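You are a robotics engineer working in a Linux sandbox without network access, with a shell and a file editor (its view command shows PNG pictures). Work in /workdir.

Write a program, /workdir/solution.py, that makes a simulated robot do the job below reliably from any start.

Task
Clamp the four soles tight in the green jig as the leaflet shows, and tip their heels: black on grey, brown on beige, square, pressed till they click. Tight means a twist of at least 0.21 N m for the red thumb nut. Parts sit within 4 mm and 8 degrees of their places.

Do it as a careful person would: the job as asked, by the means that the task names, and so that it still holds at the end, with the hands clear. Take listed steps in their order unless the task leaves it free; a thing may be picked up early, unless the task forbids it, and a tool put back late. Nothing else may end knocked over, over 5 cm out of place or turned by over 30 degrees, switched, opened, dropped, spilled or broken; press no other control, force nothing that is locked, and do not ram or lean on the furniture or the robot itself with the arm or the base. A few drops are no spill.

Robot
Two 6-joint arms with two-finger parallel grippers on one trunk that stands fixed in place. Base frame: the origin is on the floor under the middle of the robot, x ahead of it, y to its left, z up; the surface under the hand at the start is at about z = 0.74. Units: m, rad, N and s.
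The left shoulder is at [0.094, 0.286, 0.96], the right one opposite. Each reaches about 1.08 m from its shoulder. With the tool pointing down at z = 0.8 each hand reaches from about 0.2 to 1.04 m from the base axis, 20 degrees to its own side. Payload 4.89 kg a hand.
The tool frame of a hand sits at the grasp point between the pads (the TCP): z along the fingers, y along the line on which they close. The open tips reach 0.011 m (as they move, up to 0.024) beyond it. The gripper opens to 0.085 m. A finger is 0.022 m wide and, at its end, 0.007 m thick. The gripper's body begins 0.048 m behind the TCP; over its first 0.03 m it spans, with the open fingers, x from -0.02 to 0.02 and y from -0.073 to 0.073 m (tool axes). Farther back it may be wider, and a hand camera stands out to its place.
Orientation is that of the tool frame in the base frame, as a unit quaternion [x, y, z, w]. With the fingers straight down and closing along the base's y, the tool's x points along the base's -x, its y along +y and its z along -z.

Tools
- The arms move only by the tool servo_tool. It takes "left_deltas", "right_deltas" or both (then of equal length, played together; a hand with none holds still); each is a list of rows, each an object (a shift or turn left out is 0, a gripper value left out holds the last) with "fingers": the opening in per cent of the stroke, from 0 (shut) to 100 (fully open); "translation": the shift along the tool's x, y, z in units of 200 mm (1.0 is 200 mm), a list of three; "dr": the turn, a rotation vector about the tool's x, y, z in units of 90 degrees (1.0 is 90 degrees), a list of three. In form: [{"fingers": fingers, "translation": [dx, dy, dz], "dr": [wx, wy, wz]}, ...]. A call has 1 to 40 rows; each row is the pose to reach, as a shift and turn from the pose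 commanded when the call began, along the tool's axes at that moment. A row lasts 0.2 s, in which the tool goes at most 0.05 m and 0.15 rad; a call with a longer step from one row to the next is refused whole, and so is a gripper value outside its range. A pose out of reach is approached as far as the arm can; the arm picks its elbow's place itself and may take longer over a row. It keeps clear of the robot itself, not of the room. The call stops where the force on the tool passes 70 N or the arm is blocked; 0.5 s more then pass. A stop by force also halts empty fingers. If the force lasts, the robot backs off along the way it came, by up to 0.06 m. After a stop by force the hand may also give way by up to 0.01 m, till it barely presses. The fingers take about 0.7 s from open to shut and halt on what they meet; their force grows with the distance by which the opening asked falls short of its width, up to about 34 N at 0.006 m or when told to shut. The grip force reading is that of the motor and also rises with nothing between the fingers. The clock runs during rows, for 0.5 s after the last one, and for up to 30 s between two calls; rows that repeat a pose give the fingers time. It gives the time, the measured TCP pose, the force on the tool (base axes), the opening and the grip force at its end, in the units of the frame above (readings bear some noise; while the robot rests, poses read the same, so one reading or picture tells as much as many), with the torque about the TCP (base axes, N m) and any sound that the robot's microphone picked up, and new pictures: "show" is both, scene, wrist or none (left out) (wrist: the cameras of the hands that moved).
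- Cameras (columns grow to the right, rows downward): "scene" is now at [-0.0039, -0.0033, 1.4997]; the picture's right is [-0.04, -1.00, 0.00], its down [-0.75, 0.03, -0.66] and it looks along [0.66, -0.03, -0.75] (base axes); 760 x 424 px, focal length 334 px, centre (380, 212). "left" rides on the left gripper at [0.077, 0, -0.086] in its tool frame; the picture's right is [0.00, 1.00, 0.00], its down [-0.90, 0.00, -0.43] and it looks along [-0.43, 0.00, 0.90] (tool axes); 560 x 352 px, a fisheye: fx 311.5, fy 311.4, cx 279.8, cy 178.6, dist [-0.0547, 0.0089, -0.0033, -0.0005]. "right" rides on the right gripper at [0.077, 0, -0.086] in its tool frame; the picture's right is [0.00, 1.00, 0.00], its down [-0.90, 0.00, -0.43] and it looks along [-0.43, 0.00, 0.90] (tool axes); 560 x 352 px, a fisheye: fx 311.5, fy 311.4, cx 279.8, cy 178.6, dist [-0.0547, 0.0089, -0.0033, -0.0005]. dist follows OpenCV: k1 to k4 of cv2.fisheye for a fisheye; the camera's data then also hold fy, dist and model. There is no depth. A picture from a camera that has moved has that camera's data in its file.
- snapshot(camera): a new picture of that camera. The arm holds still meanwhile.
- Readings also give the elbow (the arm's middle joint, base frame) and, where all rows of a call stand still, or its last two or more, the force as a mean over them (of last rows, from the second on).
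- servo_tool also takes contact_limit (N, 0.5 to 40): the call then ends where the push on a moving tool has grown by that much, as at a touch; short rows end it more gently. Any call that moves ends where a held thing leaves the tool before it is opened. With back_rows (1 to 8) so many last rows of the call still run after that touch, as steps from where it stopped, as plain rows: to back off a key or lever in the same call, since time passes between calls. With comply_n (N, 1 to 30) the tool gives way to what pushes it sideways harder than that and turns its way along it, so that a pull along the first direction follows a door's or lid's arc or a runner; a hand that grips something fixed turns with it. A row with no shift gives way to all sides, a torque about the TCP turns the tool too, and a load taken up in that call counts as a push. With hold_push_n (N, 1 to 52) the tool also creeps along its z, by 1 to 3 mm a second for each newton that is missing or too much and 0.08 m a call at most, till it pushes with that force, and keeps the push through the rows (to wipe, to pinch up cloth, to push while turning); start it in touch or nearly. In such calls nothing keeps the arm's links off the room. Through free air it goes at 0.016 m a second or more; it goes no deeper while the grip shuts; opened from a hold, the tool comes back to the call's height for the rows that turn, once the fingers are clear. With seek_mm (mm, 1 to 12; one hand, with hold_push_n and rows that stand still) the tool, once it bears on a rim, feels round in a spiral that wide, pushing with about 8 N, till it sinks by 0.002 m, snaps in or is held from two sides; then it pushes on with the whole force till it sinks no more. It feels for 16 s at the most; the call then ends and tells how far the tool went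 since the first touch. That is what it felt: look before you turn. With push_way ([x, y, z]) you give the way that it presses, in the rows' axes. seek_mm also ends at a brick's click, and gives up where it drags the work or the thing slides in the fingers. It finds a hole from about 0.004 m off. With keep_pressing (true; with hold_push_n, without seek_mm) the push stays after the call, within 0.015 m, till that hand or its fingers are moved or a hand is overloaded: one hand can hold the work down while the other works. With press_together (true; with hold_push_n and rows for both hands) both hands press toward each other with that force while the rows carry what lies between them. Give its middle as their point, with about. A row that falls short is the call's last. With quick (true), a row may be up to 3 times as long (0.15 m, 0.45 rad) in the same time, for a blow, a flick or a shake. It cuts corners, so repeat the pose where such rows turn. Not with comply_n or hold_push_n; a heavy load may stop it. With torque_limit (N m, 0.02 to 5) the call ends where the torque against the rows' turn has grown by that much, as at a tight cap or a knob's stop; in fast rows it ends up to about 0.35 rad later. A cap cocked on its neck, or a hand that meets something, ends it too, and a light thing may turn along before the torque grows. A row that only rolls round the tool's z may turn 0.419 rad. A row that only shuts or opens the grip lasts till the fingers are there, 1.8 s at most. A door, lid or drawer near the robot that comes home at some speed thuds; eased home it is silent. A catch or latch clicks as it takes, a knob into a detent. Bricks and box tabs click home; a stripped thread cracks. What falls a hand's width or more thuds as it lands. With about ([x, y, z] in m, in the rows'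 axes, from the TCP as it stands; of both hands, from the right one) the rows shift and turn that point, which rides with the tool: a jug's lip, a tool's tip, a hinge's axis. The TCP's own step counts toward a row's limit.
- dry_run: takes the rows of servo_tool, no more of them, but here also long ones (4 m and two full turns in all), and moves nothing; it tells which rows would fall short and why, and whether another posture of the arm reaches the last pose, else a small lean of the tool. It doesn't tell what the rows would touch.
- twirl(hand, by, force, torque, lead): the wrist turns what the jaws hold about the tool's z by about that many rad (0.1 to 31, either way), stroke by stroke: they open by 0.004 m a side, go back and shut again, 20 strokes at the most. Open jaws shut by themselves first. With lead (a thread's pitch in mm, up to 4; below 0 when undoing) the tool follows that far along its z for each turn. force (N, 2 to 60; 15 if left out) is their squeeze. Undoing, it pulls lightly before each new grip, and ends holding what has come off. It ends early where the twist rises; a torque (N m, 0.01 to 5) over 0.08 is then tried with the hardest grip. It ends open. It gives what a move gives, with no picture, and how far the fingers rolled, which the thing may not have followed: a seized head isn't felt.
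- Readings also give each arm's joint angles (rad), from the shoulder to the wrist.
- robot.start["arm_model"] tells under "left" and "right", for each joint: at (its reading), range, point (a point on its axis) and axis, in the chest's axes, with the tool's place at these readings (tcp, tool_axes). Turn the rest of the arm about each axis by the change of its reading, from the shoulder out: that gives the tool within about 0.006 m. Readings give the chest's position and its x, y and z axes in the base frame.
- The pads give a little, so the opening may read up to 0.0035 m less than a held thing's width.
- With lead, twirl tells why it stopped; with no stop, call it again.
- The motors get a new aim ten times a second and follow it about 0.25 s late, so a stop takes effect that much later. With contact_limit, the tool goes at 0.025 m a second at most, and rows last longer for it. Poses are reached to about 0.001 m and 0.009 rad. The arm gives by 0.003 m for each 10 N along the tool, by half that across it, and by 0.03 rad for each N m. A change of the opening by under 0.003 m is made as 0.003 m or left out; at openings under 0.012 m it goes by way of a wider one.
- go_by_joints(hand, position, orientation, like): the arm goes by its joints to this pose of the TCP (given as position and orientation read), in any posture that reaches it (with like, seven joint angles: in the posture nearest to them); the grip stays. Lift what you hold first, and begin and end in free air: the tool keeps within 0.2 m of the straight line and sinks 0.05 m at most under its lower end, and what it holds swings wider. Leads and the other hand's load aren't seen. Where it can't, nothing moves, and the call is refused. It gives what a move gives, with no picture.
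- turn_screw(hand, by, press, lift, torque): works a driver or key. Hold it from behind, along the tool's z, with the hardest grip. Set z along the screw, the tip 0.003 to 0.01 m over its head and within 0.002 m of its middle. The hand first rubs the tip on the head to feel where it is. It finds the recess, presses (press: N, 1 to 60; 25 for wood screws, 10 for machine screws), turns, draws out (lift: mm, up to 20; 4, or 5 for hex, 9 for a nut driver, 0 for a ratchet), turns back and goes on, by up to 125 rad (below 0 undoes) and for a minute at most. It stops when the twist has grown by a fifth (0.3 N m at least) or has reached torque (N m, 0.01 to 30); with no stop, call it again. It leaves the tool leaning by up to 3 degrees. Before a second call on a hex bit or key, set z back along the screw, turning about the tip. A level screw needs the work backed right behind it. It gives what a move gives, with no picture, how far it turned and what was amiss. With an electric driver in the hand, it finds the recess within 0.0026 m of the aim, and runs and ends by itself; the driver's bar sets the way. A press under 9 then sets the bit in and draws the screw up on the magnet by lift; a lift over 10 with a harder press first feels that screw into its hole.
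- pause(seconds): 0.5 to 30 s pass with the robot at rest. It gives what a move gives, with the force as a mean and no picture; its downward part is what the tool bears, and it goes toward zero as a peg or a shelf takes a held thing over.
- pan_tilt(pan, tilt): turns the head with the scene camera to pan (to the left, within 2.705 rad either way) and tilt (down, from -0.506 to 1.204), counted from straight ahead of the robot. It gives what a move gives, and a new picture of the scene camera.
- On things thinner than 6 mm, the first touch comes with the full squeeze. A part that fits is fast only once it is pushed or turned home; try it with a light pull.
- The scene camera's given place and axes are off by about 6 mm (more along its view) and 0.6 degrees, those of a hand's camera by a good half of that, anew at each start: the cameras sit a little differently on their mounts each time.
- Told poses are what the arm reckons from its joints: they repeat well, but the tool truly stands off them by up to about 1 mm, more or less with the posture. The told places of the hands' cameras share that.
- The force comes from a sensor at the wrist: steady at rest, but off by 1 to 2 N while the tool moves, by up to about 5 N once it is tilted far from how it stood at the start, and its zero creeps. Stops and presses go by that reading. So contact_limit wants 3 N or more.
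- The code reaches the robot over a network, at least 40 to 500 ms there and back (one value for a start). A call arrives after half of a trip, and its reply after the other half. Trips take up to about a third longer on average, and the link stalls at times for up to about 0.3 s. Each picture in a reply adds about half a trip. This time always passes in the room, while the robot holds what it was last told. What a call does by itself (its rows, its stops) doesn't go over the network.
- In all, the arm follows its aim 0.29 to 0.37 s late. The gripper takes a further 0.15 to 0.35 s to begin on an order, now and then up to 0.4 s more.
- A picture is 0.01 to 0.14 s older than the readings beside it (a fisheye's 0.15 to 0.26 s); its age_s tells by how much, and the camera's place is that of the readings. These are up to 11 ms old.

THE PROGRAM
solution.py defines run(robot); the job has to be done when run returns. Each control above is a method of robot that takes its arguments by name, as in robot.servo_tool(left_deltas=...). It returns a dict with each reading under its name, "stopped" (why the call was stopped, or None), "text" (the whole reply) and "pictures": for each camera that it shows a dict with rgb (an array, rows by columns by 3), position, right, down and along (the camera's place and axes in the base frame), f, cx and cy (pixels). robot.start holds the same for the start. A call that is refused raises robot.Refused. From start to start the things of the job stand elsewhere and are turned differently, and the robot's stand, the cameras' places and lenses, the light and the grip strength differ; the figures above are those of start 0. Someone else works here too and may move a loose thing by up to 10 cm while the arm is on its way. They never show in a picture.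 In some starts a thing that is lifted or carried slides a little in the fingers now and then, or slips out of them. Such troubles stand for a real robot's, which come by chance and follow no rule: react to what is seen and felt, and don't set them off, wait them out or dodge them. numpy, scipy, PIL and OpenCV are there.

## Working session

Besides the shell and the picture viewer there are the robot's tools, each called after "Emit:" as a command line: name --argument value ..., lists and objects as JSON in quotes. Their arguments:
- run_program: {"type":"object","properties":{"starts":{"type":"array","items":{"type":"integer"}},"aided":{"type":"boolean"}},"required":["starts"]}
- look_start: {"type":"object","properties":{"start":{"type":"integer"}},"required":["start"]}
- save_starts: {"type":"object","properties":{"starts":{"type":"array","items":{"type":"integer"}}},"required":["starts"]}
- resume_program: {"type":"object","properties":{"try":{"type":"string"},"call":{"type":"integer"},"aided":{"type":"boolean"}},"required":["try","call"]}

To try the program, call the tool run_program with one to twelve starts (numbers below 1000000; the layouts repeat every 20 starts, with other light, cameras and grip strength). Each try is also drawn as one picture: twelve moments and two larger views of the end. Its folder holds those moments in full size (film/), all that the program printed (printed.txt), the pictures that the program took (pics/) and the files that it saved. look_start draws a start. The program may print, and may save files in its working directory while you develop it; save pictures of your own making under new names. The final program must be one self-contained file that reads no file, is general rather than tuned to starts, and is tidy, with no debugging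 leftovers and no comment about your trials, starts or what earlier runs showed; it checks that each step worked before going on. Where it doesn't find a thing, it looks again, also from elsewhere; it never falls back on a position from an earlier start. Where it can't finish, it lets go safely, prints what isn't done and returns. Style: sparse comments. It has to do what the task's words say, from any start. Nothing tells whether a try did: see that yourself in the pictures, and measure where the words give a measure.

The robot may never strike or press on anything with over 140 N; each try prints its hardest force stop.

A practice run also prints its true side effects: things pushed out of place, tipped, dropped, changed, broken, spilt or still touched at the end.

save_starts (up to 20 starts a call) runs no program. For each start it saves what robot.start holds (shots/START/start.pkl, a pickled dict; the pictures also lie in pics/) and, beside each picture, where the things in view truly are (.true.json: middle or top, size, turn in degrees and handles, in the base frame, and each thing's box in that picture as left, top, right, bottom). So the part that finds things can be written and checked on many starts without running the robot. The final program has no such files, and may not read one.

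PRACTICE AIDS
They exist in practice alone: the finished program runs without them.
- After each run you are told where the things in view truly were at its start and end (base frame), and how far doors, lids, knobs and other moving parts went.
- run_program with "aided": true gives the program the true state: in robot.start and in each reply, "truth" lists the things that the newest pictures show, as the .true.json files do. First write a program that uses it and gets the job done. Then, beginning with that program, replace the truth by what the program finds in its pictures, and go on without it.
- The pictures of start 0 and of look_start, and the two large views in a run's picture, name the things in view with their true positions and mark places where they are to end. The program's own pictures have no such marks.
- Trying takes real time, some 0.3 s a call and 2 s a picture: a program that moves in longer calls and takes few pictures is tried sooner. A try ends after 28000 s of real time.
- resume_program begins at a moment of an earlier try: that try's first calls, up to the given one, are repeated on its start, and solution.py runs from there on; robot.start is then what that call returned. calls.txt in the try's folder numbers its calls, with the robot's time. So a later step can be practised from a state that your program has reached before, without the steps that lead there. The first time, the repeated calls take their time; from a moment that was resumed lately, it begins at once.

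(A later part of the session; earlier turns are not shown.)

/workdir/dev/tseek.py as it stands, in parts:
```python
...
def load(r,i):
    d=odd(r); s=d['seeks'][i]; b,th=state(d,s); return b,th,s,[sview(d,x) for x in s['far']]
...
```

```bash
cd /workdir && wc -l src/*.py && cat src/h_job.py
```

```text
  133 src/a_base.py
  287 src/a_models.py
  106 src/b_view.py
  137 src/c_fit.py
  102 src/c_search.py
  167 src/d_arm.py
   92 src/e_terrain.py
  265 src/f_bench.py
  176 src/g_hands.py
  291 src/h_job.py
 1756 total


# ---------------------------------------------------------------- the job

TIGHT = 0.3
PITCH = 1.25
PRESSES = (20, 30, 40, 50)
JAMMED = 15


class Job(Bench):
    def __init__(self, robot):
        super().__init__(robot)
        self.tries = collections.Counter()

    def steps(self):
        """What is left to do, in the leaflet's order: its name, how it is done and whether all else waits for it."""
        for part in [self.leaflet] + self.parts:
            if part.pose is None:
                yield f"find the {part.name}", (self.survey,), False
        for part in self.soles + [self.bar] + self.nuts:
            if not part.fast and not (part.seen and part.sits()):
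                for other in self.in_the_way(part):
                    yield f"move the {other.name} aside", (self.put_aside, other), False
                yield f"put the {part.name} in its place", (self.put, part), True
        for twists in (1, 2):
            for nut in self.nuts:
                if nut.twists < twists:
                    yield "tighten a red nut", (self.tighten, nut), True
        for tip, sole in zip(self.tips, self.soles):
            if not tip.fast:
                if not (tip.seen and tip.sits()):
                    yield f"set a {tip.name} on the {sole.name}", (self.put, tip), False
                else:
                    yield f"press the {tip.name} into the {sole.name}", (self.press, tip), False

    def work(self):
        while True:
            for name, (act, *parts), vital in self.steps():
                known = all(part.pose is not None for part in parts)
                if known and self.tries[(act, *parts)] < (5 if act in (self.survey, self.put_aside) else 12):
                    break
                if vital:
                    return
            else:
                return
            self.tries[(act, *parts)] += 1
            done = self.attempt(name, act, *parts)
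            if not done and parts and self.tries[(act, *parts)] % 4 == 3:
                self.attempt("look the table over", self.survey)

    def attempt(self, name, act, *parts):
        try:
            act(*parts)
        except Trouble as trouble:
            print(f"Trying to {name}: {trouble}.")
            self.let_go()
            return False
        return True

    def in_the_way(self, part):
        """Loose parts that lie on this one or in its seat, and small ones that stand where long ones are to pass."""
        long = [other for other in self.soles + [self.bar] if other.pose is not None and not other.sits()]
        room = [apply(other.pose, solid) for other in long for solid in other.room]
        room += [apply(self.jig, PLATE * 1.05) for _ in long[:1]]
        for other in self.parts:
            if other is part or other.pose is None or other.fast or part.pose is None or part.sits() and other.sits():
                continue
            if isinstance(other, Small):
                blocks = not part.sits() and overlap(other.standing(), room)
            else:
                above = apply(other.pose, other.point)[2] > apply(part.pose, part.point)[2] + 0.008
                seated = [apply(self.jig @ part.seat, solid) for solid in part.solids]
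                blocks = (above and overlap(other.standing(), part.standing())
                          or not other.sits() and overlap(other.standing(), seated))
            if blocks:
                yield other

    def nearest_arm(self, place):
        able = [arm for arm in self.arms if arm.posture(tool_pose(place + 0.1 * UP)) is not None]
        return min(able or self.arms, key=lambda arm: 0.1 * arm.parked - arm.outward * place[1])

    def put(self, part):
        if part.sits():
            self.inspect(self.nearest_arm(part.place), part)
        else:
            self.bring(part, True)

    def put_aside(self, part):
        self.bring(part, False)

    def find_hole(self, arm, tip):
        """Takes the tip's seat from the ring in its heel."""
        sole = self.soles[self.tips.index(tip)]
        if arm is not None and apart(tip.place, apply(sole.pose, RING)) > 0.02:
            with contextlib.suppress(Trouble):
                self.inspect(arm, sole)
        tip.seat = inverse(sole.frame) @ sole.pose @ placed(RING + 0.0025 * UP)

    def bring(self, part, seating):
        """Takes the part to its seat, or aside where that isn't asked or no hand can do it in one go."""
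        if seating and isinstance(part, Tip):
            self.find_hole(None, part)
        move, looked = Planner(self, part).best(seating), []
        while (arm := move.arm if move else self.nearest_arm(part.place)) not in looked:
            if move and move.seating and isinstance(part, Tip):
                self.find_hole(arm, part)
            self.inspect(arm, part, move and move.grasp.tool)
            looked.append(arm)
            if seating and (part.sits() or any(self.tries[self.put_aside, other] == 0 for other in self.in_the_way(part))):
                return
            move = Planner(self, part).best(seating, arm)
        if not part.seen:
            raise Trouble(f"the {part.name} is out of sight")
        if move is None:
            return self.drag(part)
        planned = hold_of(move.grasp.tool, part, move.grasp.axis)
        self.take(arm, part, move)
        self.set_down(arm, move.release @ planned @ inverse(arm.hold), move.parting, move.seating)
        if move.seating:
            self.inspect(arm, part)

    def approach(self, arm, tool, opening, rise):
        """Brings the empty hand exactly over this pose, clear of what stands there."""
        level = self.terrain().level(arm.coordinates(tool), hand_points(opening), 0.008)
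        hover = shifted(tool, max(rise, level - tool[2, 3]) * UP)
        self.go(arm, hover, opening)
        if not opening:
            arm.grip(0)
        arm.settle(hover)

    def touch(self, arm, tool):
        """Sets the shut fingers on what lies under this pose."""
        self.approach(arm, tool, 0, 0.012)
        arm.lower(tool[2, 3] - 0.008, 3, 0.002)

    def drag(self, part):
        arm, tool, shift = Planner(self, part).drag()
        self.touch(arm, tool)
        part.pose, part.seen = shifted(part.pose, shift), False
        arm.shift(-0.0025 * UP, rest=0)
        arm.shift(shift, step=0.004, contact_limit=20)
        arm.withdraw()

    def take(self, arm, part, move):
        tool, axis, _, square = move.grasp
        part.failed_grasps.append(tool)
        self.approach(arm, tool, move.opening, 0.024)
        short = arm.lower(tool[2, 3], 5, 0.003)
        part.seen = False
        if short > 0.003:
            raise Trouble(f"the fingers met something above the {part.name}")
        arm.settle(shifted(tool, (short + 0.001) * UP) if arm.stopped else tool, 0.0008)
        arm.grip(0)
        arm.least, most = part.widths if square else (0.001, move.opening)
        if not arm.least < arm.opening < most:
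            arm.grip(move.opening)
            raise Trouble(f"the {part.name} wasn't caught")
        part.failed_grasps.clear()
        arm.load, arm.hold, arm.origin = part, hold_of(arm.pose, part, axis), (arm.pose, move.opening)

    def check_load(self, arm):
        part = arm.load
        part.pose, part.frame = arm.pose @ arm.hold, arm.jig
        part.last = part.place
        if arm.opening < arm.least or "left the tool" in arm.stopped:
            arm.grip(0)
        if arm.opening < arm.least:
            arm.load = None
            for other in self.parts:
                other.seen &= other.fast or other.pose is None or apart(other.place, part.place) > 0.3
            self.seek(arm, part)
            raise Trouble(f"the {part.name} slipped out")

    def carry(self, arm, goal):
        """Brings the load to just above the goal, along a low way."""
        part, terrain = arm.load, self.terrain(arm.load)
        points = np.vstack([hand_points(part.width), apply(arm.hold, part.body())])
        hover = shifted(goal, max(0.012, terrain.level(arm.coordinates(goal), points, 0.008) - goal[2, 3]) * UP)
        for _ in range(4):
            rows = route(arm, hover, terrain, points, self.jig)
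            arrived = arm.follow(rows[:1], step=0.015, rest=0) and arm.follow(rows[1:], step=0.02, rest=0)
            self.check_load(arm)
            if arrived:
                arm.settle(hover)
                self.check_load(arm)
                return
        raise Trouble(f"the {part.name} was held up on its way")

    def set_down(self, arm, goal, opening, seating):
        part = arm.load
        self.carry(arm, goal)
        short = arm.lower(goal[2, 3] - 0.005, part.touch, part.pace) - 0.005
        if seating and isinstance(part, Tip) and short > part.shy:
            short = arm.lower(goal[2, 3] - 0.005, 2 * part.touch, part.pace) - 0.005
        for reach in (3, 5) if seating else ():
            self.check_load(arm)
            if short < part.shy or np.linalg.norm(arm.force) > JAMMED:
                break
            arm.push(10, 5, seek_mm=reach)
            short = arm.lower(goal[2, 3] - 0.005, part.touch, part.pace) - 0.005
        self.check_load(arm)
        if seating and short > 0.0035 and isinstance(part, Small):
            raise Trouble(f"the {part.name} doesn't go in")
        arm.load = None
        arm.grip(opening)
        arm.withdraw()

    def let_go(self):
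        """Leaves no load in a hand: it goes back to where it came from."""
        for arm in self.arms:
            for _ in range(2):
                try:
                    if arm.load is not None:
                        self.set_down(arm, *arm.origin, False)
                except Trouble as trouble:
                    print(f"Putting a part back: {trouble}.")
            if arm.load is not None:
                arm.lower(TABLE + 0.025, 4, 0.004)
                arm.grip(arm.origin[1])
                arm.load = None

    def tighten(self, nut):
        stud = (self.jig @ nut.seat)[:3, 3]
        arm = self.nearest_arm(stud)
        for part in self.soles + [self.bar, nut]:
            part.fast = True
        height = nut.off_seat()[2, 3]
        grasp = tool_pose(apply(arm.jig @ nut.seat, (height + finger_reach(nut.width) - 0.006) * UP))
        self.approach(arm, grasp, nut.openings[0], 0.024)
        if arm.lower(grasp[2, 3], 5, 0.003) > 0.003:
            raise Trouble("the fingers met something above the nut")
        arm.settle(grasp)
        for _ in range(6):
            arm.twirl(12, TIGHT)
            tight = "torque asked for" in arm.stopped
            grasp = tool_pose([*grasp[:2, 3], max(arm.pose[2, 3], grasp[2, 3] - height - 0.002)], tool_angles(arm.pose)[0])
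            if tight:
                break
            arm.settle(grasp)
        arm.grip(nut.openings[0])
        arm.withdraw()
        self.inspect(arm, nut)
        if not tight or nut.off_seat()[2, 3] > 0.003:
            raise Trouble("the nut isn't down yet")
        nut.twists += 1

    def press(self, tip):
        arm = self.nearest_arm(tip.place)
        top = apply(arm.jig @ inverse(tip.frame) @ tip.pose, 0.0025 * UP)
        tip.seen = False
        self.touch(arm, tool_pose(top + finger_reach(0) * UP))
        for force in PRESSES:
            if arm.pose[2, 3] - finger_reach(0) < (arm.jig @ tip.seat)[2, 3] - 0.001:
                arm.shift(0.07 * UP)
                self.mistaken.append((tip.name, tip.place))
                self.seek(arm, tip)
                raise Trouble("the heel is bare")
            arm.push(force, 10)
            clicked = "heard" in arm.reply["text"]
            if clicked:
                if not arm.stopped:
                    arm.push(force, 6)
                tip.pose = shifted(tip.pose, -tip.off_seat()[2, 3] * UP)
                break
        arm.shift(0.07 * UP)
        self.inspect(arm, tip)
        sunk = tip.off_seat()[2, 3] < 0.002
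        if not (tip.sits() and (clicked or sunk)):
            if tip.sits() and self.tries[self.press, tip] % 2 == 0:
                self.put_aside(tip)
            raise Trouble(f"the {tip.name} didn't click")
        tip.fast = True

    def finish(self):
        self.let_go()
        for arm in sorted(self.arms, key=lambda arm: arm.parked):
            try:
                self.park(arm)
            except Trouble as trouble:
                print(f"Drawing back: {trouble}.")
        undone = dict.fromkeys(name for name, _, _ in self.steps())
        print("Not done: " + "; ".join(undone) + "." if undone else "The soles are clamped and the heels are tipped.")


def run(robot):
    job = Job(robot)
    try:
        job.work()
    finally:
        job.finish()
```

```bash
cd /workdir && cat src/f_bench.py; cat dev/exp_debug.py; cat dev/res.sh
```

```text
# ---------------------------------------------------------------- looking

# Where an arm looks from: ahead of and outward from the jig, height over the table, outward yaw, pitch.
JIG_VIEWS = ((-0.04, 0.03, 0.24, 0.0, -0.3), (-0.04, 0.05, 0.17, 1.5, 0.0), (-0.04, -0.02, 0.17, -1.5, 0.0),
             (0.09, 0.08, 0.17, 0.0, -0.1))
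SIDE_VIEWS = ((-0.2, 0.12, 0.24, 0.0, -0.2), (-0.12, 0.34, 0.24, 0.0, -0.2), (0.02, 0.38, 0.24, 0.0, -0.2),
              (0.17, 0.37, 0.26, 0.0, -0.2), (0.15, 0.33, 0.2, -1.3, 0.0))
SEEKING_VIEWS = ((-0.04, 0.17, 0.0, -0.15), (0.0, 0.17, 1.3, -0.15), (0.0, 0.17, -1.3, -0.15))
CLUTTER_HEIGHTS = (0.03, 0.06, 0.09, 0.12)
MAPPED = 0.7


class Bench:
    """What is known of the table, and the looking that keeps it so."""

    def __init__(self, robot):
        self.robot = robot
        self.arms = [Arm(robot, "left"), Arm(robot, "right")]
        kinds = itertools.product(("grey", "beige"), ("left", "right"))
        self.soles = [Sole(hand, colour, slot) for (colour, hand), slot in zip(kinds, SLOTS)]
        self.bar, self.nuts = Bar(), [Nut(stud) for stud in STUDS]
        self.tips = [Tip(colour) for colour in ("black", "black", "brown", "brown")]
        self.parts = self.soles + [self.bar] + self.nuts + self.tips
        self.leaflet, self.other_leaflet = Leaflet("leaflet", (0, 0.25)), Leaflet("other leaflet", (0.55, 2))
        self.things = [self.leaflet, self.other_leaflet, Holder("tip holder")] + self.parts
        self.jig = self.table = None
        self.clutter, self.mistaken, self.rounds = [], [], 0

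    def terrain(self, *without, clutter=True):
        if self.jig is None:
            return Terrain(self.clutter)
        solids = [solid for thing in self.things if thing not in without for solid in thing.standing()]
        solids += [apply(self.jig, solid) for solid in JIG_SOLIDS] + self.clutter * clutter
        return Terrain(solids, self.table[:, 0].max() - 0.005)

    def on_table(self, place, margin):
        return cv2.pointPolygonTest(self.table, (float(place[0]), float(place[1])), True) > margin

    def park(self, arm):
        if not arm.parked:
            self.travel(arm, tool_pose([0.42, 0.6 * arm.outward, 1.0]), FULL_OPENING)
            arm.parked = True

    def go(self, arm, goal, opening=FULL_OPENING, **options):
        """Brings the empty hand to the goal, the other one out of its way first."""
        self.park(self.arms[arm is self.arms[0]])
        arm.parked = False
        self.travel(arm, goal, opening, **options)

    def travel(self, arm, goal, opening, **options):
        points = np.vstack([hand_points(opening), hand_points(min(round(arm.opening, 3), FULL_OPENING))])
        corners = route(arm, goal, self.terrain(), points, self.jig)
        change = abs(opening - arm.opening) > 0.003
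        if change and corners[0][2] > arm.pose[2, 3] + 0.002:
            arm.follow(corners[:1], rest=0)
        if not arm.follow(corners, opening=opening if change else None, **options):
            raise Trouble(f"the {arm.side} arm was stopped on its way")

    def look_from(self, arm, goal):
        self.go(arm, goal, show="wrist")
        return arm.picture()

    def find_jig(self):
        """Takes the jig and the table's outline roughly from the head camera; what stands behind the jig counts as tall."""
        self.clutter = [box((0, 2), (-2, 2), (TABLE, TABLE + CLUTTER_HEIGHTS[-1]))]
        for arm in self.arms:
            self.park(arm)
        for pan, nod in ((0.0, 0.8), (0.3, 0.7), (-0.3, 0.7)):
            view = View(self.robot.pan_tilt(pan=pan, tilt=nod)["pictures"]["scene"])
            plan = Plan([view], (0.15, -0.95), (1.35, 1.15), 0.004)
            for jig, _ in plan.matches([(PLATE, "jig")], np.radians(np.arange(-20, 21, 2)), [JIG_TOP], 0.4)[:1]:
                self.jig, self.table = jig, plan.table_top(jig)
                self.clutter += [apply(jig, solid * [1, 5, 1] + [0.14, 0, 0]) for solid in Leaflet.solids]
                self.search(self.other_leaflet, plan)
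                return
        raise Trouble("the jig is not to be seen")

    def tour(self, arm, stops):
        views, terrain = [], self.terrain()
        aside = 0.03 * (self.rounds > 0) * np.array([math.cos(2.4 * self.rounds), math.sin(2.4 * self.rounds)])
        for x, y, height, yaw, pitch in stops:
            place = np.r_[self.jig[:2, 3] + aside + [x, y * arm.outward], TABLE + height]
            for inward in np.arange(0, 0.25, 0.02):
                pose = tool_pose(place + inward * ([0.2, 0.42 * arm.outward, place[2]] - place) / 0.7, yaw * arm.outward, pitch)
                if terrain.headroom(apply(pose, hand_points(FULL_OPENING)), 9) > 0 and arm.posture(pose) is not None:
                    views.append(self.look_from(arm, pose))
                    break
        return views

    def survey(self):
        """Looks the whole table over with both hands and seeks all that isn't where it was."""
        if self.jig is None:
            self.find_jig()
        views = []
        for arm in self.arms:
            seen = self.tour(arm, JIG_VIEWS)
            if arm.jig is None:
                jig, share = calibrate(seen, self.jig)
                if share < 0.5:
                    self.rounds += 1
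                    raise Trouble("the marks on the jig are unclear")
                self.jig = arm.jig = jig
            views += seen + self.tour(arm, SIDE_VIEWS)
        both = self.arms[0].jig + self.arms[1].jig
        self.jig = placed(both[:3, 3] / 2, heading(both))
        self.table = Plan(views, self.jig[:2, 3] - MAPPED, self.jig[:2, 3] + MAPPED, 0.004).table_top(self.jig)
        plans = {cell: Plan(views, self.table.min(0) - 0.04, self.table.max(0) + 0.04, cell) for cell in (0.002, 0.004)}
        loose = [thing for thing in self.things if not thing.fast and thing is not self.other_leaflet]
        for thing in loose:
            if thing.pose is not None and self.measure(views, thing, thing.pose)[1] < 0.7 * thing.support:
                thing.pose, thing.seen = None, False
        for thing in loose:
            if thing.pose is None:
                self.search(thing, plans[thing.cell])
        self.mistaken, self.rounds = [], self.rounds + 1
        if self.leaflet.pose is not None:
            self.map_clutter(plans[0.004])

    def map_clutter(self, plan):
        """Carves out what else stands on the table: nothing does where a view shows the bare top behind."""
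        known = self.terrain(clutter=False).heights(plan.grid(TABLE), 14) > TABLE + 0.001
        inside = np.zeros(known.shape, np.uint8)
        cv2.fillConvexPoly(inside, np.rint((self.table - plan.low) / plan.cell)[:, ::-1].astype(np.int32), 1)
        inside = cv2.erode(inside, np.ones((9, 9))) > 0
        self.clutter = [apply(self.jig, box((-1, 1), (side * (MAPPED - 0.03), side * 2), (0, 0.15))) for side in (1, -1)]
        blocked = inside & plan.bare(TABLE)[1] & ~known
        for below, height in zip((0, *CLUTTER_HEIGHTS), CLUTTER_HEIGHTS):
            blocked = blocked & ~plan.bare(TABLE + below)[0]
            blocked = cv2.morphologyEx(blocked.astype(np.uint8), cv2.MORPH_OPEN, np.ones((3, 3))) > 0
            self.clutter += plan.strips(blocked, TABLE + height)

    def terrain_of(self, things):
        return Terrain([solid for thing in things for solid in thing.standing()])

    def search(self, thing, plan):
        """Gives the thing the best pose that the plan's views offer and that nothing else takes."""
        thing.pose, thing.seen, best, small = None, False, 0, isinstance(thing, Small)
        ground, slopes = self.terrain(*self.nuts, *self.tips, clutter=False), self.terrain_of([self.leaflet, self.other_leaflet])
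        clutter = Terrain(self.clutter if small and thing.last is not None else [])
        mistaken = [place for name, place in self.mistaken if name == thing.name]
        taken = [other.place for other in self.things if other.pose is not None and type(other) is type(thing)] + mistaken
        if isinstance(thing, Tip):
            taken += [apply(sole.pose, RING) for sole in self.soles if sole.pose is not None]

        def allowed(pose, slack=0.03):
            place = pose[:3, 3]
            rays = np.array([view.toward(place) for view in plan.views if view.shows(place[None])[0] > 0.5]).reshape(-1, 3)
            known = any((np.linalg.norm(np.cross(rays, other - place), axis=1) < 0.009).all() for other in taken)
            grounded = not small or ground.heights(place) - slack < place[2] < ground.heights(place, 9) + 0.018 + slack
            printed = slopes.heights(place) > TABLE + 0.015
            possible = self.on_table(place, -0.01) and thing.belongs(inverse(self.jig) @ pose)
            return possible and grounded and not known and not printed

        if small and thing.seat is not None and thing.last is not None:
            seat = thing.frame @ thing.seat @ placed(thing.proud * UP)
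            if apart(thing.last, seat[:3, 3]) < 0.02 and all(apart(place, seat[:3, 3]) > 0.012 for place in mistaken):
                pose, share = self.measure(plan.views, thing, seat)
                if share > thing.support and apart(pose[:3, 3], seat[:3, 3]) < 0.012:
                    thing.pose = pose
                    return
        for pose, score in plan.matches(thing.marks, [0] if small else thing.yaws, thing.levels, 0.2, allowed, thing.last):
            if score + 1.8 < best:
                break
            pose, share = self.measure(plan.views, thing, pose)
            enough = thing.support * (1.15 if clutter.heights(pose[:3, 3], 9) > TABLE + 0.001 else 0.7)
            if share > enough and score + 2 * share > best and allowed(pose, 0.006):
                thing.pose, thing.frame, best = pose, self.jig, score + 2 * share
                if small and share > 0.68:
                    break

    def viewpoints(self, arm, thing, yaw, pitch):
        """Two free tool poses with all the thing's parts in sight from different sides, the first near these angles."""
        targets = middles(thing, thing.pose)
        middle, hand = targets.mean(0), hand_points(FULL_OPENING)
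        patches = np.vstack([circle(target, 0.016, 6) for target in targets])
        terrain, others = self.terrain(), self.terrain(thing)
        options, turns = [], np.radians(np.arange(-180, 180, 30))
        for turn, lean, back in itertools.product(turns, (0, 0.25, 0.5, -0.25), (0, 0.03, 0.06, 0.1)):
            pose = tool_pose(middle, yaw + turn, lean) @ placed([0, 0, -thing.distance - back])
            if arm.sees(pose, patches):
                lines = np.linspace(targets + 0.006 * UP, np.tile(arm.eye(pose), (len(targets), 1)), 40)
                hidden = others.headroom(lines[1:].reshape(-1, 3)) < 0
                options.append((0.4 * abs(turn) + abs(lean - pitch) + 0.5 * abs(lean) + 12 * back + 2 * hidden, pose))
        chosen, ways = [], []
        for _, pose in sorted(options, key=lambda option: option[0]):
            way = (arm.eye(pose) - middle) / np.linalg.norm(arm.eye(pose) - middle)
            if (all(way @ other < math.cos(0.3) for other in ways) and terrain.headroom(apply(pose, hand), 9) > 0.008
                    and arm.posture(pose) is not None):
                chosen.append(pose)
                ways.append(way)
                if len(chosen) == 2:
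                    break
        return chosen

    def inspect(self, arm, thing, near=None):
        """Measures the thing from close by, ending near the given tool pose; seeks it round about if it is gone."""
        thing.seen = False
        for attempt in range(4):
            yaw, pitch = (tool_angles(arm.pose)[0], 0.0) if near is None else tool_angles(near)[:2]
            poses = self.viewpoints(arm, thing, yaw + 0.8 * attempt, pitch)
            if not poses:
                return
            views = [self.look_from(arm, pose) for pose in (poses if near is None else poses[::-1])]
            pose, share = self.measure(views, thing, thing.pose)
            if share > thing.support:
                thing.seen = np.linalg.norm(pose[:3, 3] - thing.place) < 0.015
                thing.pose, thing.frame = pose, arm.jig
                if thing.seen:
                    thing.last = thing.place
                    return
            elif not thing.fast and (attempt or share < 0.7 * thing.support):
                if attempt > 1:
                    self.mistaken.append((thing.name, thing.place))
                self.seek(arm, thing)
        raise Trouble(f"the {thing.name} is not to be made out")

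    def measure(self, views, thing, pose):
        """The thing's pose near this one, from the closest views that show it, with its support."""
        targets = middles(thing, pose)
        views = [view for view in views if view.shows(targets).max() > 0.5]
        views.sort(key=lambda view: np.linalg.norm(view.eye - targets.mean(0)))
        if not isinstance(thing, Small):
            return locate(views[:6], thing, pose)
        others = self.terrain_of(other for other in self.things if other is not thing and not isinstance(other, Small))
        views = ([view for view in views if others.headroom(np.linspace(targets[0] + 0.005 * UP, view.eye, 80)) > 0] or views)[:4]
        found, share = locate(views, thing, pose)
        seated = thing.over_seat(found)
        if views and share < 0.72:
            toppled, clearness = tumble(views, pose[:3, 3], thing.solids)
            if not seated or abs(toppled[2, 2]) < 0.8 and clearness - 0.12 > share:
                found, share = toppled, clearness - 0.12
        if views and not seated and abs(found[2, 2]) > 0.85:
            found = max(found, found @ DOWN, key=lambda way: sum(thing.stem_shows(view, way) for view in views))
            found = self.rested(views, thing, found)
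        sunk = thing.over_seat(found) and thing.off_seat(found)[2, 3] < -0.004
        twins = [other for other in self.parts if other is not thing and other.name == thing.name and (other.fast or other.seen)]
        if sunk or any(np.linalg.norm(twin.place - found[:3, 3]) < 0.014 for twin in twins):
            return found, 0.0
        head, colour = apply(found, skin(thing.solids[0], 0.003) * 0.5), thing.marks[0][1]
        alike = sum(likeness(view.sample(view.tones, view.project(head)[None]), colour).mean() / len(views) for view in views)
        return found, share * min(1, alike / 0.45) * min(1, 0.7 * len(views))

    def rested(self, views, thing, pose):
        """Corrects a small thing's pose by the flat ground that it stands on, if any."""
        level = placed(pose[:3, 3], heading(pose), roll=math.pi * (pose[2, 2] < 0))
        ground = self.terrain(*self.soles, *self.nuts, *self.tips).heights(pose[:3, 3])
        gap = apply(level, np.vstack(thing.solids))[:, 2].min() - ground
        if abs(gap) > 0.0055 or abs(pose[2, 2]) < 0.97:
            return pose
        return fit(views, shifted(level, -gap * UP), thing.parts, (0.002, 0.002, 0, 0, 0, 0.1), (3, 2))[0]

    def seek(self, arm, thing):
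        """Looks for the thing round the place where it was."""
        believed = thing.place
        place = thing.last = believed if thing.last is None else thing.last
        x, y = (place - self.jig[:3, 3])[:2] * [1, arm.outward]
        views = self.tour(arm, [(x + ahead, y, *rest) for ahead, *rest in SEEKING_VIEWS])
        thing.pose = None
        if views:
            self.search(thing, Plan(views, place - 0.3, place + 0.3, thing.cell))
        if thing.pose is None:
            self.mistaken.append((thing.name, believed))
            raise Trouble(f"the {thing.name} is gone")


# ---- debug wrapper (development only)
import time as _time, pickle as _pickle
np.set_printoptions(precision=4, suppress=True, linewidth=200)
_S = dict(n=0, t=0, truth={}, shots=[], seeks=[], cpu=_time.process_time())
_HOVER = False
_print = print
_LOG = open('log.txt', 'w')
def _log(*a): _print('[%d %.0fs]' % (_S['n'], _S['t']), *a, file=_LOG, flush=True)
def print(*a): _log('!!', *a); _print(*a)
class _Robot:
    def __init__(s, r): s.r = r; s.start = r.start; s.Refused = r.Refused
    def __getattr__(s, name):
        def call(**k):
            _S['n'] += 1
            r = getattr(s.r, name)(**k); _S['t'] = r.get('t', _S['t'])
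            extra = [l for l in r['text'].split('\n') if not l.startswith(('left_', 'right_', 'chest', 'head', 't:')) and 'pics/' not in l and 'picture' not in l and 'joints allow' not in l]
            opts = {a: b for a, b in k.items() if 'deltas' not in a and a not in ('show', 'push_way')}
            side = k.get('hand') or ('left' if 'left_deltas' in k else 'right')
            if extra or opts and name != 'pan_tilt' and list(opts) != ['contact_limit']:
                _log('   ', name, opts, side, np.array(r[side + '_position']), 'F', r[side + '_contact_force'], 'w', r[side + '_gripper_width'], '|'.join(e.split('; the commanded')[0].replace('the force on the tool changed by as much as was asked', 'touch') for e in extra)[:230])
            return r
        return call
def _truth(thing, truth, pose):
    key = {'clamp bar': 'clamp bar', 'red nut': 'red thumb', 'tip holder': 'tip holder', 'leaflet': 'leaflet', 'black tip': 'black peg', 'brown tip': 'brown peg'}.get(thing.name, thing.name[:-5])
    ts = [t for t in truth or [] if key in t['name']]
    if not ts: return ''
    t = min(ts, key=lambda t: np.linalg.norm(t['centre'] - pose[:3, 3]))
    P = placed(t['centre'], np.radians(t['yaw']))
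    if isinstance(thing, Sole): P = P @ placed([0, .0012 if 'left' in thing.name else -.0012, -.023], np.pi)
    if isinstance(thing, Small): P = shifted(P, pose[:3, 2] * (.006 if isinstance(thing, Tip) else .0033))
    per = {Sole: 360, Bar: 180, Tip: 90}.get(type(thing), .001)
    return 'TRUE err %s yaw %.1f tilt %s' % (np.round((pose - P)[:3, 3] * 1000, 1), wrapped(np.degrees(heading(pose)) - np.degrees(heading(P)), per), t['tilt'])
def _off(thing, pose, frame):
    if thing.seat is None or frame is None: return ''
    o = inverse(frame @ thing.seat) @ pose
    return 'seat %s %.1f' % (np.round(o[:3, 3] * 1000, 1), wrapped(np.degrees(heading(o)), 360 / len(thing.turns))) if np.linalg.norm(o[:3, 3]) < .03 else ''
def _wrap(cls, name, before=None, after=None):
    old = getattr(cls, name)
    def new(self, *a, **k):
        if before: before(self, *a, **k)
        r = old(self, *a, **k)
        if after: after(self, r, *a, **k)
        return r
    setattr(cls, name, new)
def _pic(self, v):
    v.truth = self.reply.get('truth'); v.side = self.side
    v.shot = dict(side=self.side, pic={k: x for k, x in self.reply['pictures'][self.side].items() if k != 'rgb'}, tool=self.pose, w=self.opening, truth=v.truth, mount=self.lens.mount, call=_S['n'])
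_wrap(Arm, 'picture', after=_pic)
def _state(self): return dict(jig=self.jig, ajig=self.jig, table=self.table, clutter=self.clutter, things=[t.pose for t in self.things], seats=[getattr(t, 'seat', None) for t in self.things], frames=[t.frame for t in self.things])
def _measured(self, r, views, thing, prior):
    import sys
    if sys._getframe(2).f_code.co_name != 'inspect': return
    arm = [a for a in self.arms if a.side == views[0].side][0]
    _log('  saw', thing.name, 'q%.2f' % r[1], r[0][:3, 3], 'yaw %.0f tilt %.1f' % (np.degrees(heading(r[0])), np.degrees(tilt(r[0]))), 'moved %.1f' % (1000 * np.linalg.norm(r[0][:3, 3] - thing.place)), _off(thing, r[0], arm.jig), _truth(thing, views[-1].truth, r[0]))
    _S['shots'].append(dict(name=thing.name, index=self.things.index(thing), prior=thing.pose, pose=r[0], q=r[1], views=[v.shot for v in views], **_state(self)))
_wrap(Bench, 'measure', after=_measured)
_wrap(Bench, 'survey', after=lambda self, r: _pickle.dump(dict(clutter=self.clutter, table=self.table, jig=self.jig, things=[(t.name, t.pose) for t in self.things]), open('map%d.pkl' % self.rounds, 'wb')))
_wrap(Bench, 'survey', after=lambda self, r: _log('SURVEY jig', self.jig[:2, 3], [(t.name, None if t.pose is None else np.round(t.place, 3).tolist()) for t in self.things]))
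def _searched(self, r, thing, plan):
    import sys
    if sys._getframe(2).f_code.co_name == 'seek':
        _S['seeks'].append(dict(name=thing.name, index=self.things.index(thing), at=plan.low + .3, far=[v.shot for v in plan.views], **_state(self)))
_wrap(Bench, 'search', after=_searched)
_wrap(Arm, 'grip', after=lambda self, r, o: _log('    shut on', self.opening, self.pose[:3, 3]) if o == 0 and self.opening < .0155 and __import__('sys')._getframe(2).f_code.co_name == 'take' else None)
_wrap(Bench, 'seek', before=lambda self, arm, t: _log('SEEK', t.name, t.place), after=lambda self, r, arm, t: _log('  found', t.place, 'tilt %.0f' % np.degrees(tilt(t.pose))))
for _n in ('put', 'put_aside', 'tighten', 'press'):
    _wrap(Job, _n, before=lambda self, p, n=_n: _log(n.upper(), p.name, p.place, 'cpu %.0f' % (_time.process_time() - _S['cpu'])))
_wrap(Job, 'take', before=lambda self, arm, p, m: _log('  take', arm.side, m.grasp.tool[:3, 3], np.round(tool_angles(m.grasp.tool), 2), m.opening, '' if m.grasp.square else 'ROUGH', '->', m.release[:3, 3], np.round(tool_angles(m.release), 2), m.parting, m.seating),
      after=lambda self, r, arm, p, m: _log('  held w', arm.opening, 'off', np.round((arm.pose - m.grasp.tool)[:3, 3] * 1000, 1)))
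def _hover(self, r, arm, g):
    t = ''
    if 'truth' in self.robot.start and _HOVER:
        arm.servo([{}], show='both'); t = _truth(arm.load, arm.reply['truth'], arm.pose @ arm.hold)
    _log('  hover off', np.round((arm.pose - g)[:3, 3] * 1000, 1), 'w', arm.opening, t)
_wrap(Job, 'carry', after=_hover)
_run = run
def run(robot):
    try: _run(_Robot(robot))
    finally:
        _log('END cpu %.0f' % (_time.process_time() - _S['cpu']))
        _pickle.dump(dict(start={k: v for k, v in robot.start.items()}, shots=_S['shots'], seeks=_S['seeks']), open('odd.pkl', 'wb'))
_wrap(Planner, 'drag', after=lambda self, r: _log('  DRAG', self.part.name, r[0].side, r[1][:3, 3], np.round(tool_angles(r[1]), 2), r[2]))
#!/bin/bash
t=$1; c=$2; shift; shift; cd /workdir; echo "_TRY='$t'; _CALL=$c" > dev/exp_try.py; dev/build.sh exp_debug.py "$@" exp_try.py exp_resume.py
```

```bash
cd /workdir && ls runs/051_start657/pics | grep png | sed -n 95,200p | tr '\n' ' '; cat src/c_search.py; cat src/c_fit.py
```

```text
335_left.png 336_left.png 338_right.png 340_right.png 341_right.png 342_right.png 343_right.png 344_right.png 345_right.png 346_right.png 347_right.png 348_right.png 349_right.png 350_right.png 351_right.png 352_right.png 354_right.png 355_right.png 356_right.png 358_left.png 359_left.png 360_left.png 361_left.png 362_left.png 363_left.png 364_left.png 365_left.png 366_left.png 368_right.png 370_right.png 371_right.png 372_right.png 373_right.png 374_right.png 375_right.png 376_right.png 377_right.png 378_right.png 379_right.png 380_right.png 381_right.png 382_right.png 385_right.png 386_right.png 387_right.png 388_right.png 389_right.png 391_right.png 392_right.png 393_right.png 394_right.png 396_left.png 397_left.png 399_left.png 400_left.png 401_left.png 402_left.png 403_left.png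 404_left.png 405_left.png 406_left.png 407_left.png 408_left.png 409_left.png 410_left.png 411_left.png 412_left.png 413_left.png 414_left.png 416_left.png 417_left.png 418_left.png 419_left.png 420_left.png 421_left.png 422_left.png 423_left.png 424_left.png 425_left.png 426_left.png 427_left.png 428_left.png 429_left.png 430_left.png 432_left.png 433_left.png 434_left.png 435_left.png 436_left.png 437_left.png 438_left.png 439_left.png 440_left.png 441_left.png 442_left.png 443_left.png 444_left.png 445_left.png 446_left.png 447_left.png 448_left.png 450_left.png 452_right.png 453_right.png 454_right.png 455_right.png 

# ---------------------------------------------------------------- searching

class Plan:
    """Views laid over each other as a map of the table between two corners."""

    def __init__(self, views, low, high, cell):
        self.views, self.low, self.cell, self.laid = views, np.array(low[:2]), cell, {}
        self.xs, self.ys = (np.arange(low[axis], high[axis], cell) for axis in (0, 1))

    def grid(self, height):
        return np.stack(np.broadcast_arrays(self.xs[:, None], self.ys, height), -1)

    def lay(self, height):
        """For each view, its tones at this height and how much they count."""
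        if height not in self.laid:
            grid = self.grid(height)
            self.laid = {height: []}
            for view in self.views:
                pixels = view.project(grid)
                weight = view.sample(view.open, pixels) / ((grid - view.eye) ** 2).sum(-1) ** 2
                self.laid[height].append((view.sample(view.tones, pixels), weight.astype(np.float32)))
        return self.laid[height]

    def layer(self, colour, height, doubt=1e-3):
        """How like the colour the views are; where they weigh little against the doubt, it fades."""
        laid = self.lay(height)
        return sum(likeness(tones, colour) * weight for tones, weight in laid) / (sum(weight for _, weight in laid) + doubt)

    def bare(self, height):
        """Where some view shows table or jig through this height, and where any view reaches."""
        laid = self.lay(height)
        bare = [(likeness(tones, "table") + likeness(tones, "jig") > 0.5) & (weight > 1) for tones, weight in laid]
        return np.any(bare, 0), np.any([weight > 1 for _, weight in laid], 0)

    def table_top(self, frame):
        """The corners of the rectangle, square to the frame, round the largest patch of table and jig."""
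        mask = self.layer("table", TABLE) + self.layer("jig", TABLE) > 0.5
        mask = cv2.morphologyEx(mask.astype(np.uint8), cv2.MORPH_OPEN, np.ones((5, 5)))
        patches = cv2.connectedComponents(cv2.dilate(mask, np.ones((11, 11))))[1] * mask
        points = apply(inverse(frame), self.grid(0)[patches == np.bincount(patches.ravel())[1:].argmax() + 1])
        return np.float32(apply(frame, box(*np.percentile(points, [0.1, 99.9], 0).T[:2], [0]))[[0, 1, 3, 2], :2])

    def strips(self, mask, top):
        """The mask as solids of this height."""
        steps = np.argwhere(np.diff(mask, axis=1, prepend=False, append=False)).reshape(-1, 4)
        return [box(self.low[0] + self.cell * (row + np.array([-0.5, 0.5])),
                    self.low[1] + self.cell * (np.array([first, last]) - 0.5), [top]) for row, first, _, last in steps]

    def stencil(self, corners, yaw):
        """Weighs what lies inside the outline against a band round it."""
        if len(np.unique(corners[:, 2])) > 1 or len(corners) == 4:
            corners = corners[cv2.convexHull(corners[:, :2].astype(np.float32), returnPoints=False)[:, 0]]
        corners = apply(placed([0, 0, 0], yaw), corners)[:, 1::-1] / self.cell
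        half = int(np.abs(corners).max()) + 5
        inside = np.zeros((2 * half + 1,) * 2, np.float32)
        cv2.fillPoly(inside, [np.rint((corners + half) * 16).astype(np.int32)], 1, shift=4)
        band = cv2.dilate(inside, np.ones((7, 7))) - inside
        return inside / inside.sum() - 0.7 * band / band.sum()

    def matches(self, marks, yaws, levels, least, allowed=None, near=None):
        """Poses at which the marks show, best first; those near the given place count more."""
        best = np.zeros((len(self.xs), len(self.ys)), np.float32)
        how, doubt = np.zeros(best.shape + (2,)), 20 if self.views[0].lens else 1e-3
        for level in levels:
            layers = [self.layer(colour, level + corners[:, 2].max(), doubt) for corners, colour in marks]
            for yaw in yaws:
                scores = [cv2.filter2D(layer, -1, self.stencil(corners, yaw), borderType=cv2.BORDER_CONSTANT)
                          for layer, (corners, _) in zip(layers, marks)]
                score = 1 / np.mean(1 / np.maximum(scores, 1e-3), 0)
                how[score > best + 1e-3] = level, yaw
                best = np.maximum(best, score)
        peaks = np.argwhere((best == cv2.dilate(best, np.ones((11, 11)))) & (best > least))
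        if near is not None:
            best += np.maximum(0.35 - np.hypot(self.xs[:, None] - near[0], self.ys - near[1]), 0)
        found = [(placed([self.xs[i], self.ys[j], how[i, j, 0]], how[i, j, 1]), best[i, j]) for i, j in peaks]
        found = [(pose, score) for pose, score in found if allowed is None or allowed(pose)]
        return sorted(found, key=lambda match: -match[1])[:12]


def middles(thing, pose):
    return apply(pose, [solid.mean(0) for solid, _ in thing.parts_at(pose)])


def locate(views, thing, pose):
    """The best fit of the thing near this pose, with its support."""
    best = pose, thing.leeway, 0.0
    for guess, leeway in thing.guesses(pose):
        found, share = fit(views, guess, thing.parts_at(guess), leeway)
        if share > best[2] + 0.02:
            best = found, leeway, share
        if share > 0.8:
            break
    leeway = 0.003, 0.003, 0.003, 0.05, *thing.leeway[4:]
    for guess in thing.upsets(best[0]):
        if best[2] > 0.93:
            break
        found, share = fit(views, guess, thing.parts_at(guess), leeway)
        if share > best[2] + 0.04 and abs(found[2, 1]) > 0.12:
            best = found, leeway, share
    return fit(views, best[0], thing.parts_at(best[0]), best[1], (2, 2))


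# ---------------------------------------------------------------- fitting shapes to pictures

def outline(view, pose, solid):
    """Points along the outline of a convex solid, in its own frame, with their pixels and outward normals."""
    rays = apply(pose, solid) - view.eye
    toward = rays.mean(0) / np.linalg.norm(rays.mean(0))
    flat = rays @ np.linalg.svd(toward[None])[2][1:].T / np.maximum(rays @ toward, 1e-4)[:, None]
    corners = solid[cv2.convexHull(flat.astype(np.float32) * 1000, returnPoints=False)[:, 0]]
    corners = np.vstack([corners, corners[:1]])
    run = np.r_[0, np.linalg.norm(np.diff(view.project(apply(pose, corners)), axis=0), axis=1).cumsum()]
    count = int(np.clip(run[-1] / 2.5, 12, 150))
    at = (np.arange(count) + 0.5) / count * run[-1]
    points, ahead = (np.stack([np.interp(at + step, run, axis) for axis in corners.T], 1) for step in (0, 0.05))
    pixels = view.project(apply(pose, points))
    normals = (view.project(apply(pose, ahead)) - pixels)[:, ::-1] * [1, -1]
    normals /= np.linalg.norm(normals, axis=1, keepdims=True) + 1e-12
    return points, pixels, normals * np.sign(((pixels - pixels.mean(0)) * normals).sum())


class Edges:
    """Where a view shows the rim of a solid's colour, within reach (pixels) of its outline."""

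    def __init__(self, view, pose, solid, colour, reach):
        points, pixels, normals = outline(view, pose, solid)
        steps = np.arange(-reach - 2, reach + 2.1, 0.5)
        lines = pixels[:, None] + steps[:, None] * normals[:, None]
        seen = view.sample(view.open, lines).min(1) > 0.9
        along = normals[:, None, ::-1] * [1, -1]
        rgb = sum(view.sample(view.rgb, lines + shift * along) for shift in (-1, 0, 1)) / 3
        alike = likeness(view.sample(view.tones, lines), colour)
        slope = np.linalg.norm(rgb[:, 5:-3] - rgb[:, 3:-5], axis=-1)
        rim = alike[:, :-8] - alike[:, 8:]
        best = (slope * (rim + 0.1 * alike[:, :-8])).argmax(1)
        rows = np.arange(len(best))
        near = np.abs(np.arange(slope.shape[1]) - best[:, None]) <= 3
        weight = near * np.maximum(slope - 0.6 * slope[rows, best, None], 0) + 1e-9
        found = seen & (rim[rows, best] > 0.25)
        self.view, self.tried = view, seen.sum()
        self.points, self.normals = points[found], normals[found]
        self.offsets = ((pixels * normals).sum(1) + weight @ steps[4:-4] / weight.sum(1))[found]

    def misses(self, pose):
        return (self.view.project(apply(pose, self.points)) * self.normals).sum(1) - self.offsets


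def nudged(pose, change):
    return pose @ rigid(turned(change[3:]), change[:3])


def solve(misses, leeway, scale):
    """The change, held within about the leeway, that makes the misses least; far misses count little."""
    change = np.zeros(len(leeway))
    for _ in range(5):
        now = misses(change * leeway)
        slopes = np.stack([(misses((change + 1e-3 * unit) * leeway) - now) / 1e-3 if free else 0 * now
                           for unit, free in zip(np.eye(len(leeway)), leeway)], 1)
        weighted = slopes.T / (1 + (now / scale) ** 2)
        change -= np.linalg.solve(weighted @ slopes + np.eye(len(leeway)), weighted @ now + change)
    return change * leeway


def fit(views, pose, parts, leeway, reaches=(6, 3, 2)):
    """Moves the pose till the parts' outlines lie on the pictures' edges; also gives the share that do."""
    for reach in reaches:
        edges = [[Edges(view, pose, solid, colour, reach) for view in views] for solid, colour in parts]
        found = [(index, edge) for index, part in enumerate(edges) for edge in part if len(edge.points)]
        if not found:
            return pose, 0.0

        def misses(change):
            moved, swell = nudged(pose, change[:6]), change[6:]
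            return np.concatenate([edge.misses(moved) + swell[index] for index, edge in found])

        pose = nudged(pose, solve(misses, np.r_[leeway, [0.2] * len(parts)], reach / 4)[:6])
    return pose, np.mean([support(part, pose) for part in edges])


def support(edges, pose):
    good = sum((1 / (1 + edge.misses(pose) ** 4)).sum() for edge in edges)
    return good / max(sum(edge.tried for edge in edges), 10)


def slide(views, pose, solids, step, count):
    """Shifts two joined solids on a grid till their silhouette lies best on edges of any colour; gives how well, too."""
    shifts = step * np.stack(np.meshgrid(*[np.arange(-count, count + 1)] * 3), -1).reshape(-1, 3)
    scores = 0
    for view in views:
        rims = [outline(view, pose, solid)[1:] for solid in solids]
        outer = [((pixels[:, None] - others) * normals).sum(-1).max(1) > 0.5
                 for (pixels, _), (others, normals) in zip(rims, rims[::-1])]
        pixels, normals = (np.vstack(values)[np.concatenate(outer)] for values in zip(*rims))
        moves = view.project(pose[:3, 3] + shifts) - view.project(pose[:3, 3])
        reach = np.abs(moves).max() + 0.01
        half = int(np.clip(reach / 1.2, 3, 15))
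        grid = np.stack(np.meshgrid(*[np.linspace(-reach, reach, 2 * half + 1)] * 2), -1).reshape(-1, 1, 2)
        weights = np.float32(normals[:, [0, 0, 1]] * normals[:, [0, 1, 1]] / len(normals))
        chart = view.sample(view.grain, grid + pixels).reshape(2 * half + 1, 2 * half + 1, -1) @ weights.ravel()
        scores = scores + view.sample(chart, (moves / reach + 1)[None] * half)[0] / len(views)
    return shifted(pose, shifts[scores.argmax()]), scores.max()


def tumble(views, place, solids):
    """The pose of a small thing that may lie any way up near this place, with how well its silhouette shows."""
    rough = [slide(views, placed(place, *np.radians([yaw, pitch])), solids, 0.0012, 7)
             for pitch in (0, 30, 56, 90, 124, 150, 180) for yaw in range(0, 360 if pitch % 180 else 90, 15)]
    fine = []
    for pose, _ in sorted(rough, key=lambda found: -found[1])[:4]:
        best = slide(views, pose, solids, 0.0004, 3)
        for angle, axis, side in itertools.product((0.16, 0.08, 0.04), np.eye(3), (1, -1)):
            other = slide(views, best[0] @ rigid(turned(side * angle * axis), 0), solids, 0.0004, 3)
            best = max(best, other, key=lambda found: found[1])
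        fine.append(best)
    return max(fine, key=lambda found: found[1])


def calibrate(views, jig):
    """Finds the camera's seat on the hand and the jig's pose together, from the marks on the jig."""
    lens = views[0].lens
    leeway = np.array([0.003, 0.003, 0.003, 0.005, 0.005, 0.005, 0.01, 0.01, 0, 0, 0, 0.03])
    for reach in (20, 12, 6, 3, 2):
        edges = [Edges(view, jig, solid, colour, reach) for view in views for solid, colour in JIG_MARKS]
        mount = lens.mount

        def misses(change):
            lens.mount = mount + change[:6]
            for view in views:
                view.place()
            return np.concatenate([edge.misses(nudged(jig, change[6:])) for edge in edges])

        change = solve(misses, leeway, reach / 4)
        misses(change)
        jig = nudged(jig, change[6:])
    for view in views:
        view.mask_hand()
    return jig, support(edges, jig)
```

```bash
cd /workdir && ls runs/051_start657/pics | grep png | sed -n 40,96p | tr '\n' ' '; head -5 runs/051_start657/calls.txt; cat runs/051_start657/pics/335_left.json; ls runs/051_start657/pics | grep png | tail -3
```

```text
144_right.png 161_right.png 162_right.png 165_left.png 166_left.png 186_left.png 187_left.png 188_left.png 189_left.png 201_left.png 202_left.png 203_left.png 204_left.png 221_left.png 222_left.png 244_left.png 245_left.png 261_left.png 262_left.png 272_left.png 273_left.png 284_left.png 285_left.png 287_right.png 289_right.png 290_right.png 291_right.png 302_right.png 303_right.png 304_right.png 307_left.png 308_left.png 309_left.png 310_left.png 311_left.png 312_left.png 313_left.png 314_left.png 315_left.png 316_left.png 317_left.png 319_left.png 320_left.png 322_left.png 323_left.png 324_left.png 325_left.png 326_left.png 327_left.png 329_left.png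 330_left.png 331_left.png 332_left.png 333_left.png 334_left.png 335_left.png 336_left.png 1 3.3 s servo_tool
2 8.0 s servo_tool
3 9.4 s pan_tilt
4 15.4 s servo_tool
5 20.1 s servo_tool
{"position": [0.7548, -0.1924, 1.0058], "right": [-0.9638, 0.2666, 0.0027], "down": [0.2556, 0.9211, 0.2937], "along": [0.0758, 0.2837, -0.9559], "f": 311.5, "cx": 279.8, "cy": 178.6, "fy": 311.4, "dist": [-0.0547, 0.0089, -0.0033, -0.0005], "model": "fisheye", "age_s": 0.247}720_right.png
728_right.png
729_right.png
```

```bash
cd /workdir && cat > dev/mont.py <<'EOF'
import sys,glob,cv2,numpy as np,json
run=sys.argv[1]; nums=sys.argv[2:]
ims=[]
for n in nums:
    f=glob.glob('/workdir/runs/%s/pics/%03d_*.png'%(run,int(n)))[0]
    j=json.load(open(f[:-4]+'.json'))
    im=cv2.resize(cv2.imread(f),(560,352)); cv2.putText(im,f.split('/')[-1]+' '+str(np.round(j['position'],3)),(5,18),0,.5,(0,255,255),1); ims.append(im)
while len(ims)%3: ims.append(ims[0]*0)
cv2.imwrite('/workdir/v/m.png',np.vstack([np.hstack(ims[i:i+3]) for i in range(0,len(ims),3)]))
EOF
python3 dev/mont.py 051_start657 285 287 289 290 291 302 303 304 307 308 309 310
```

```text
(no output)
```

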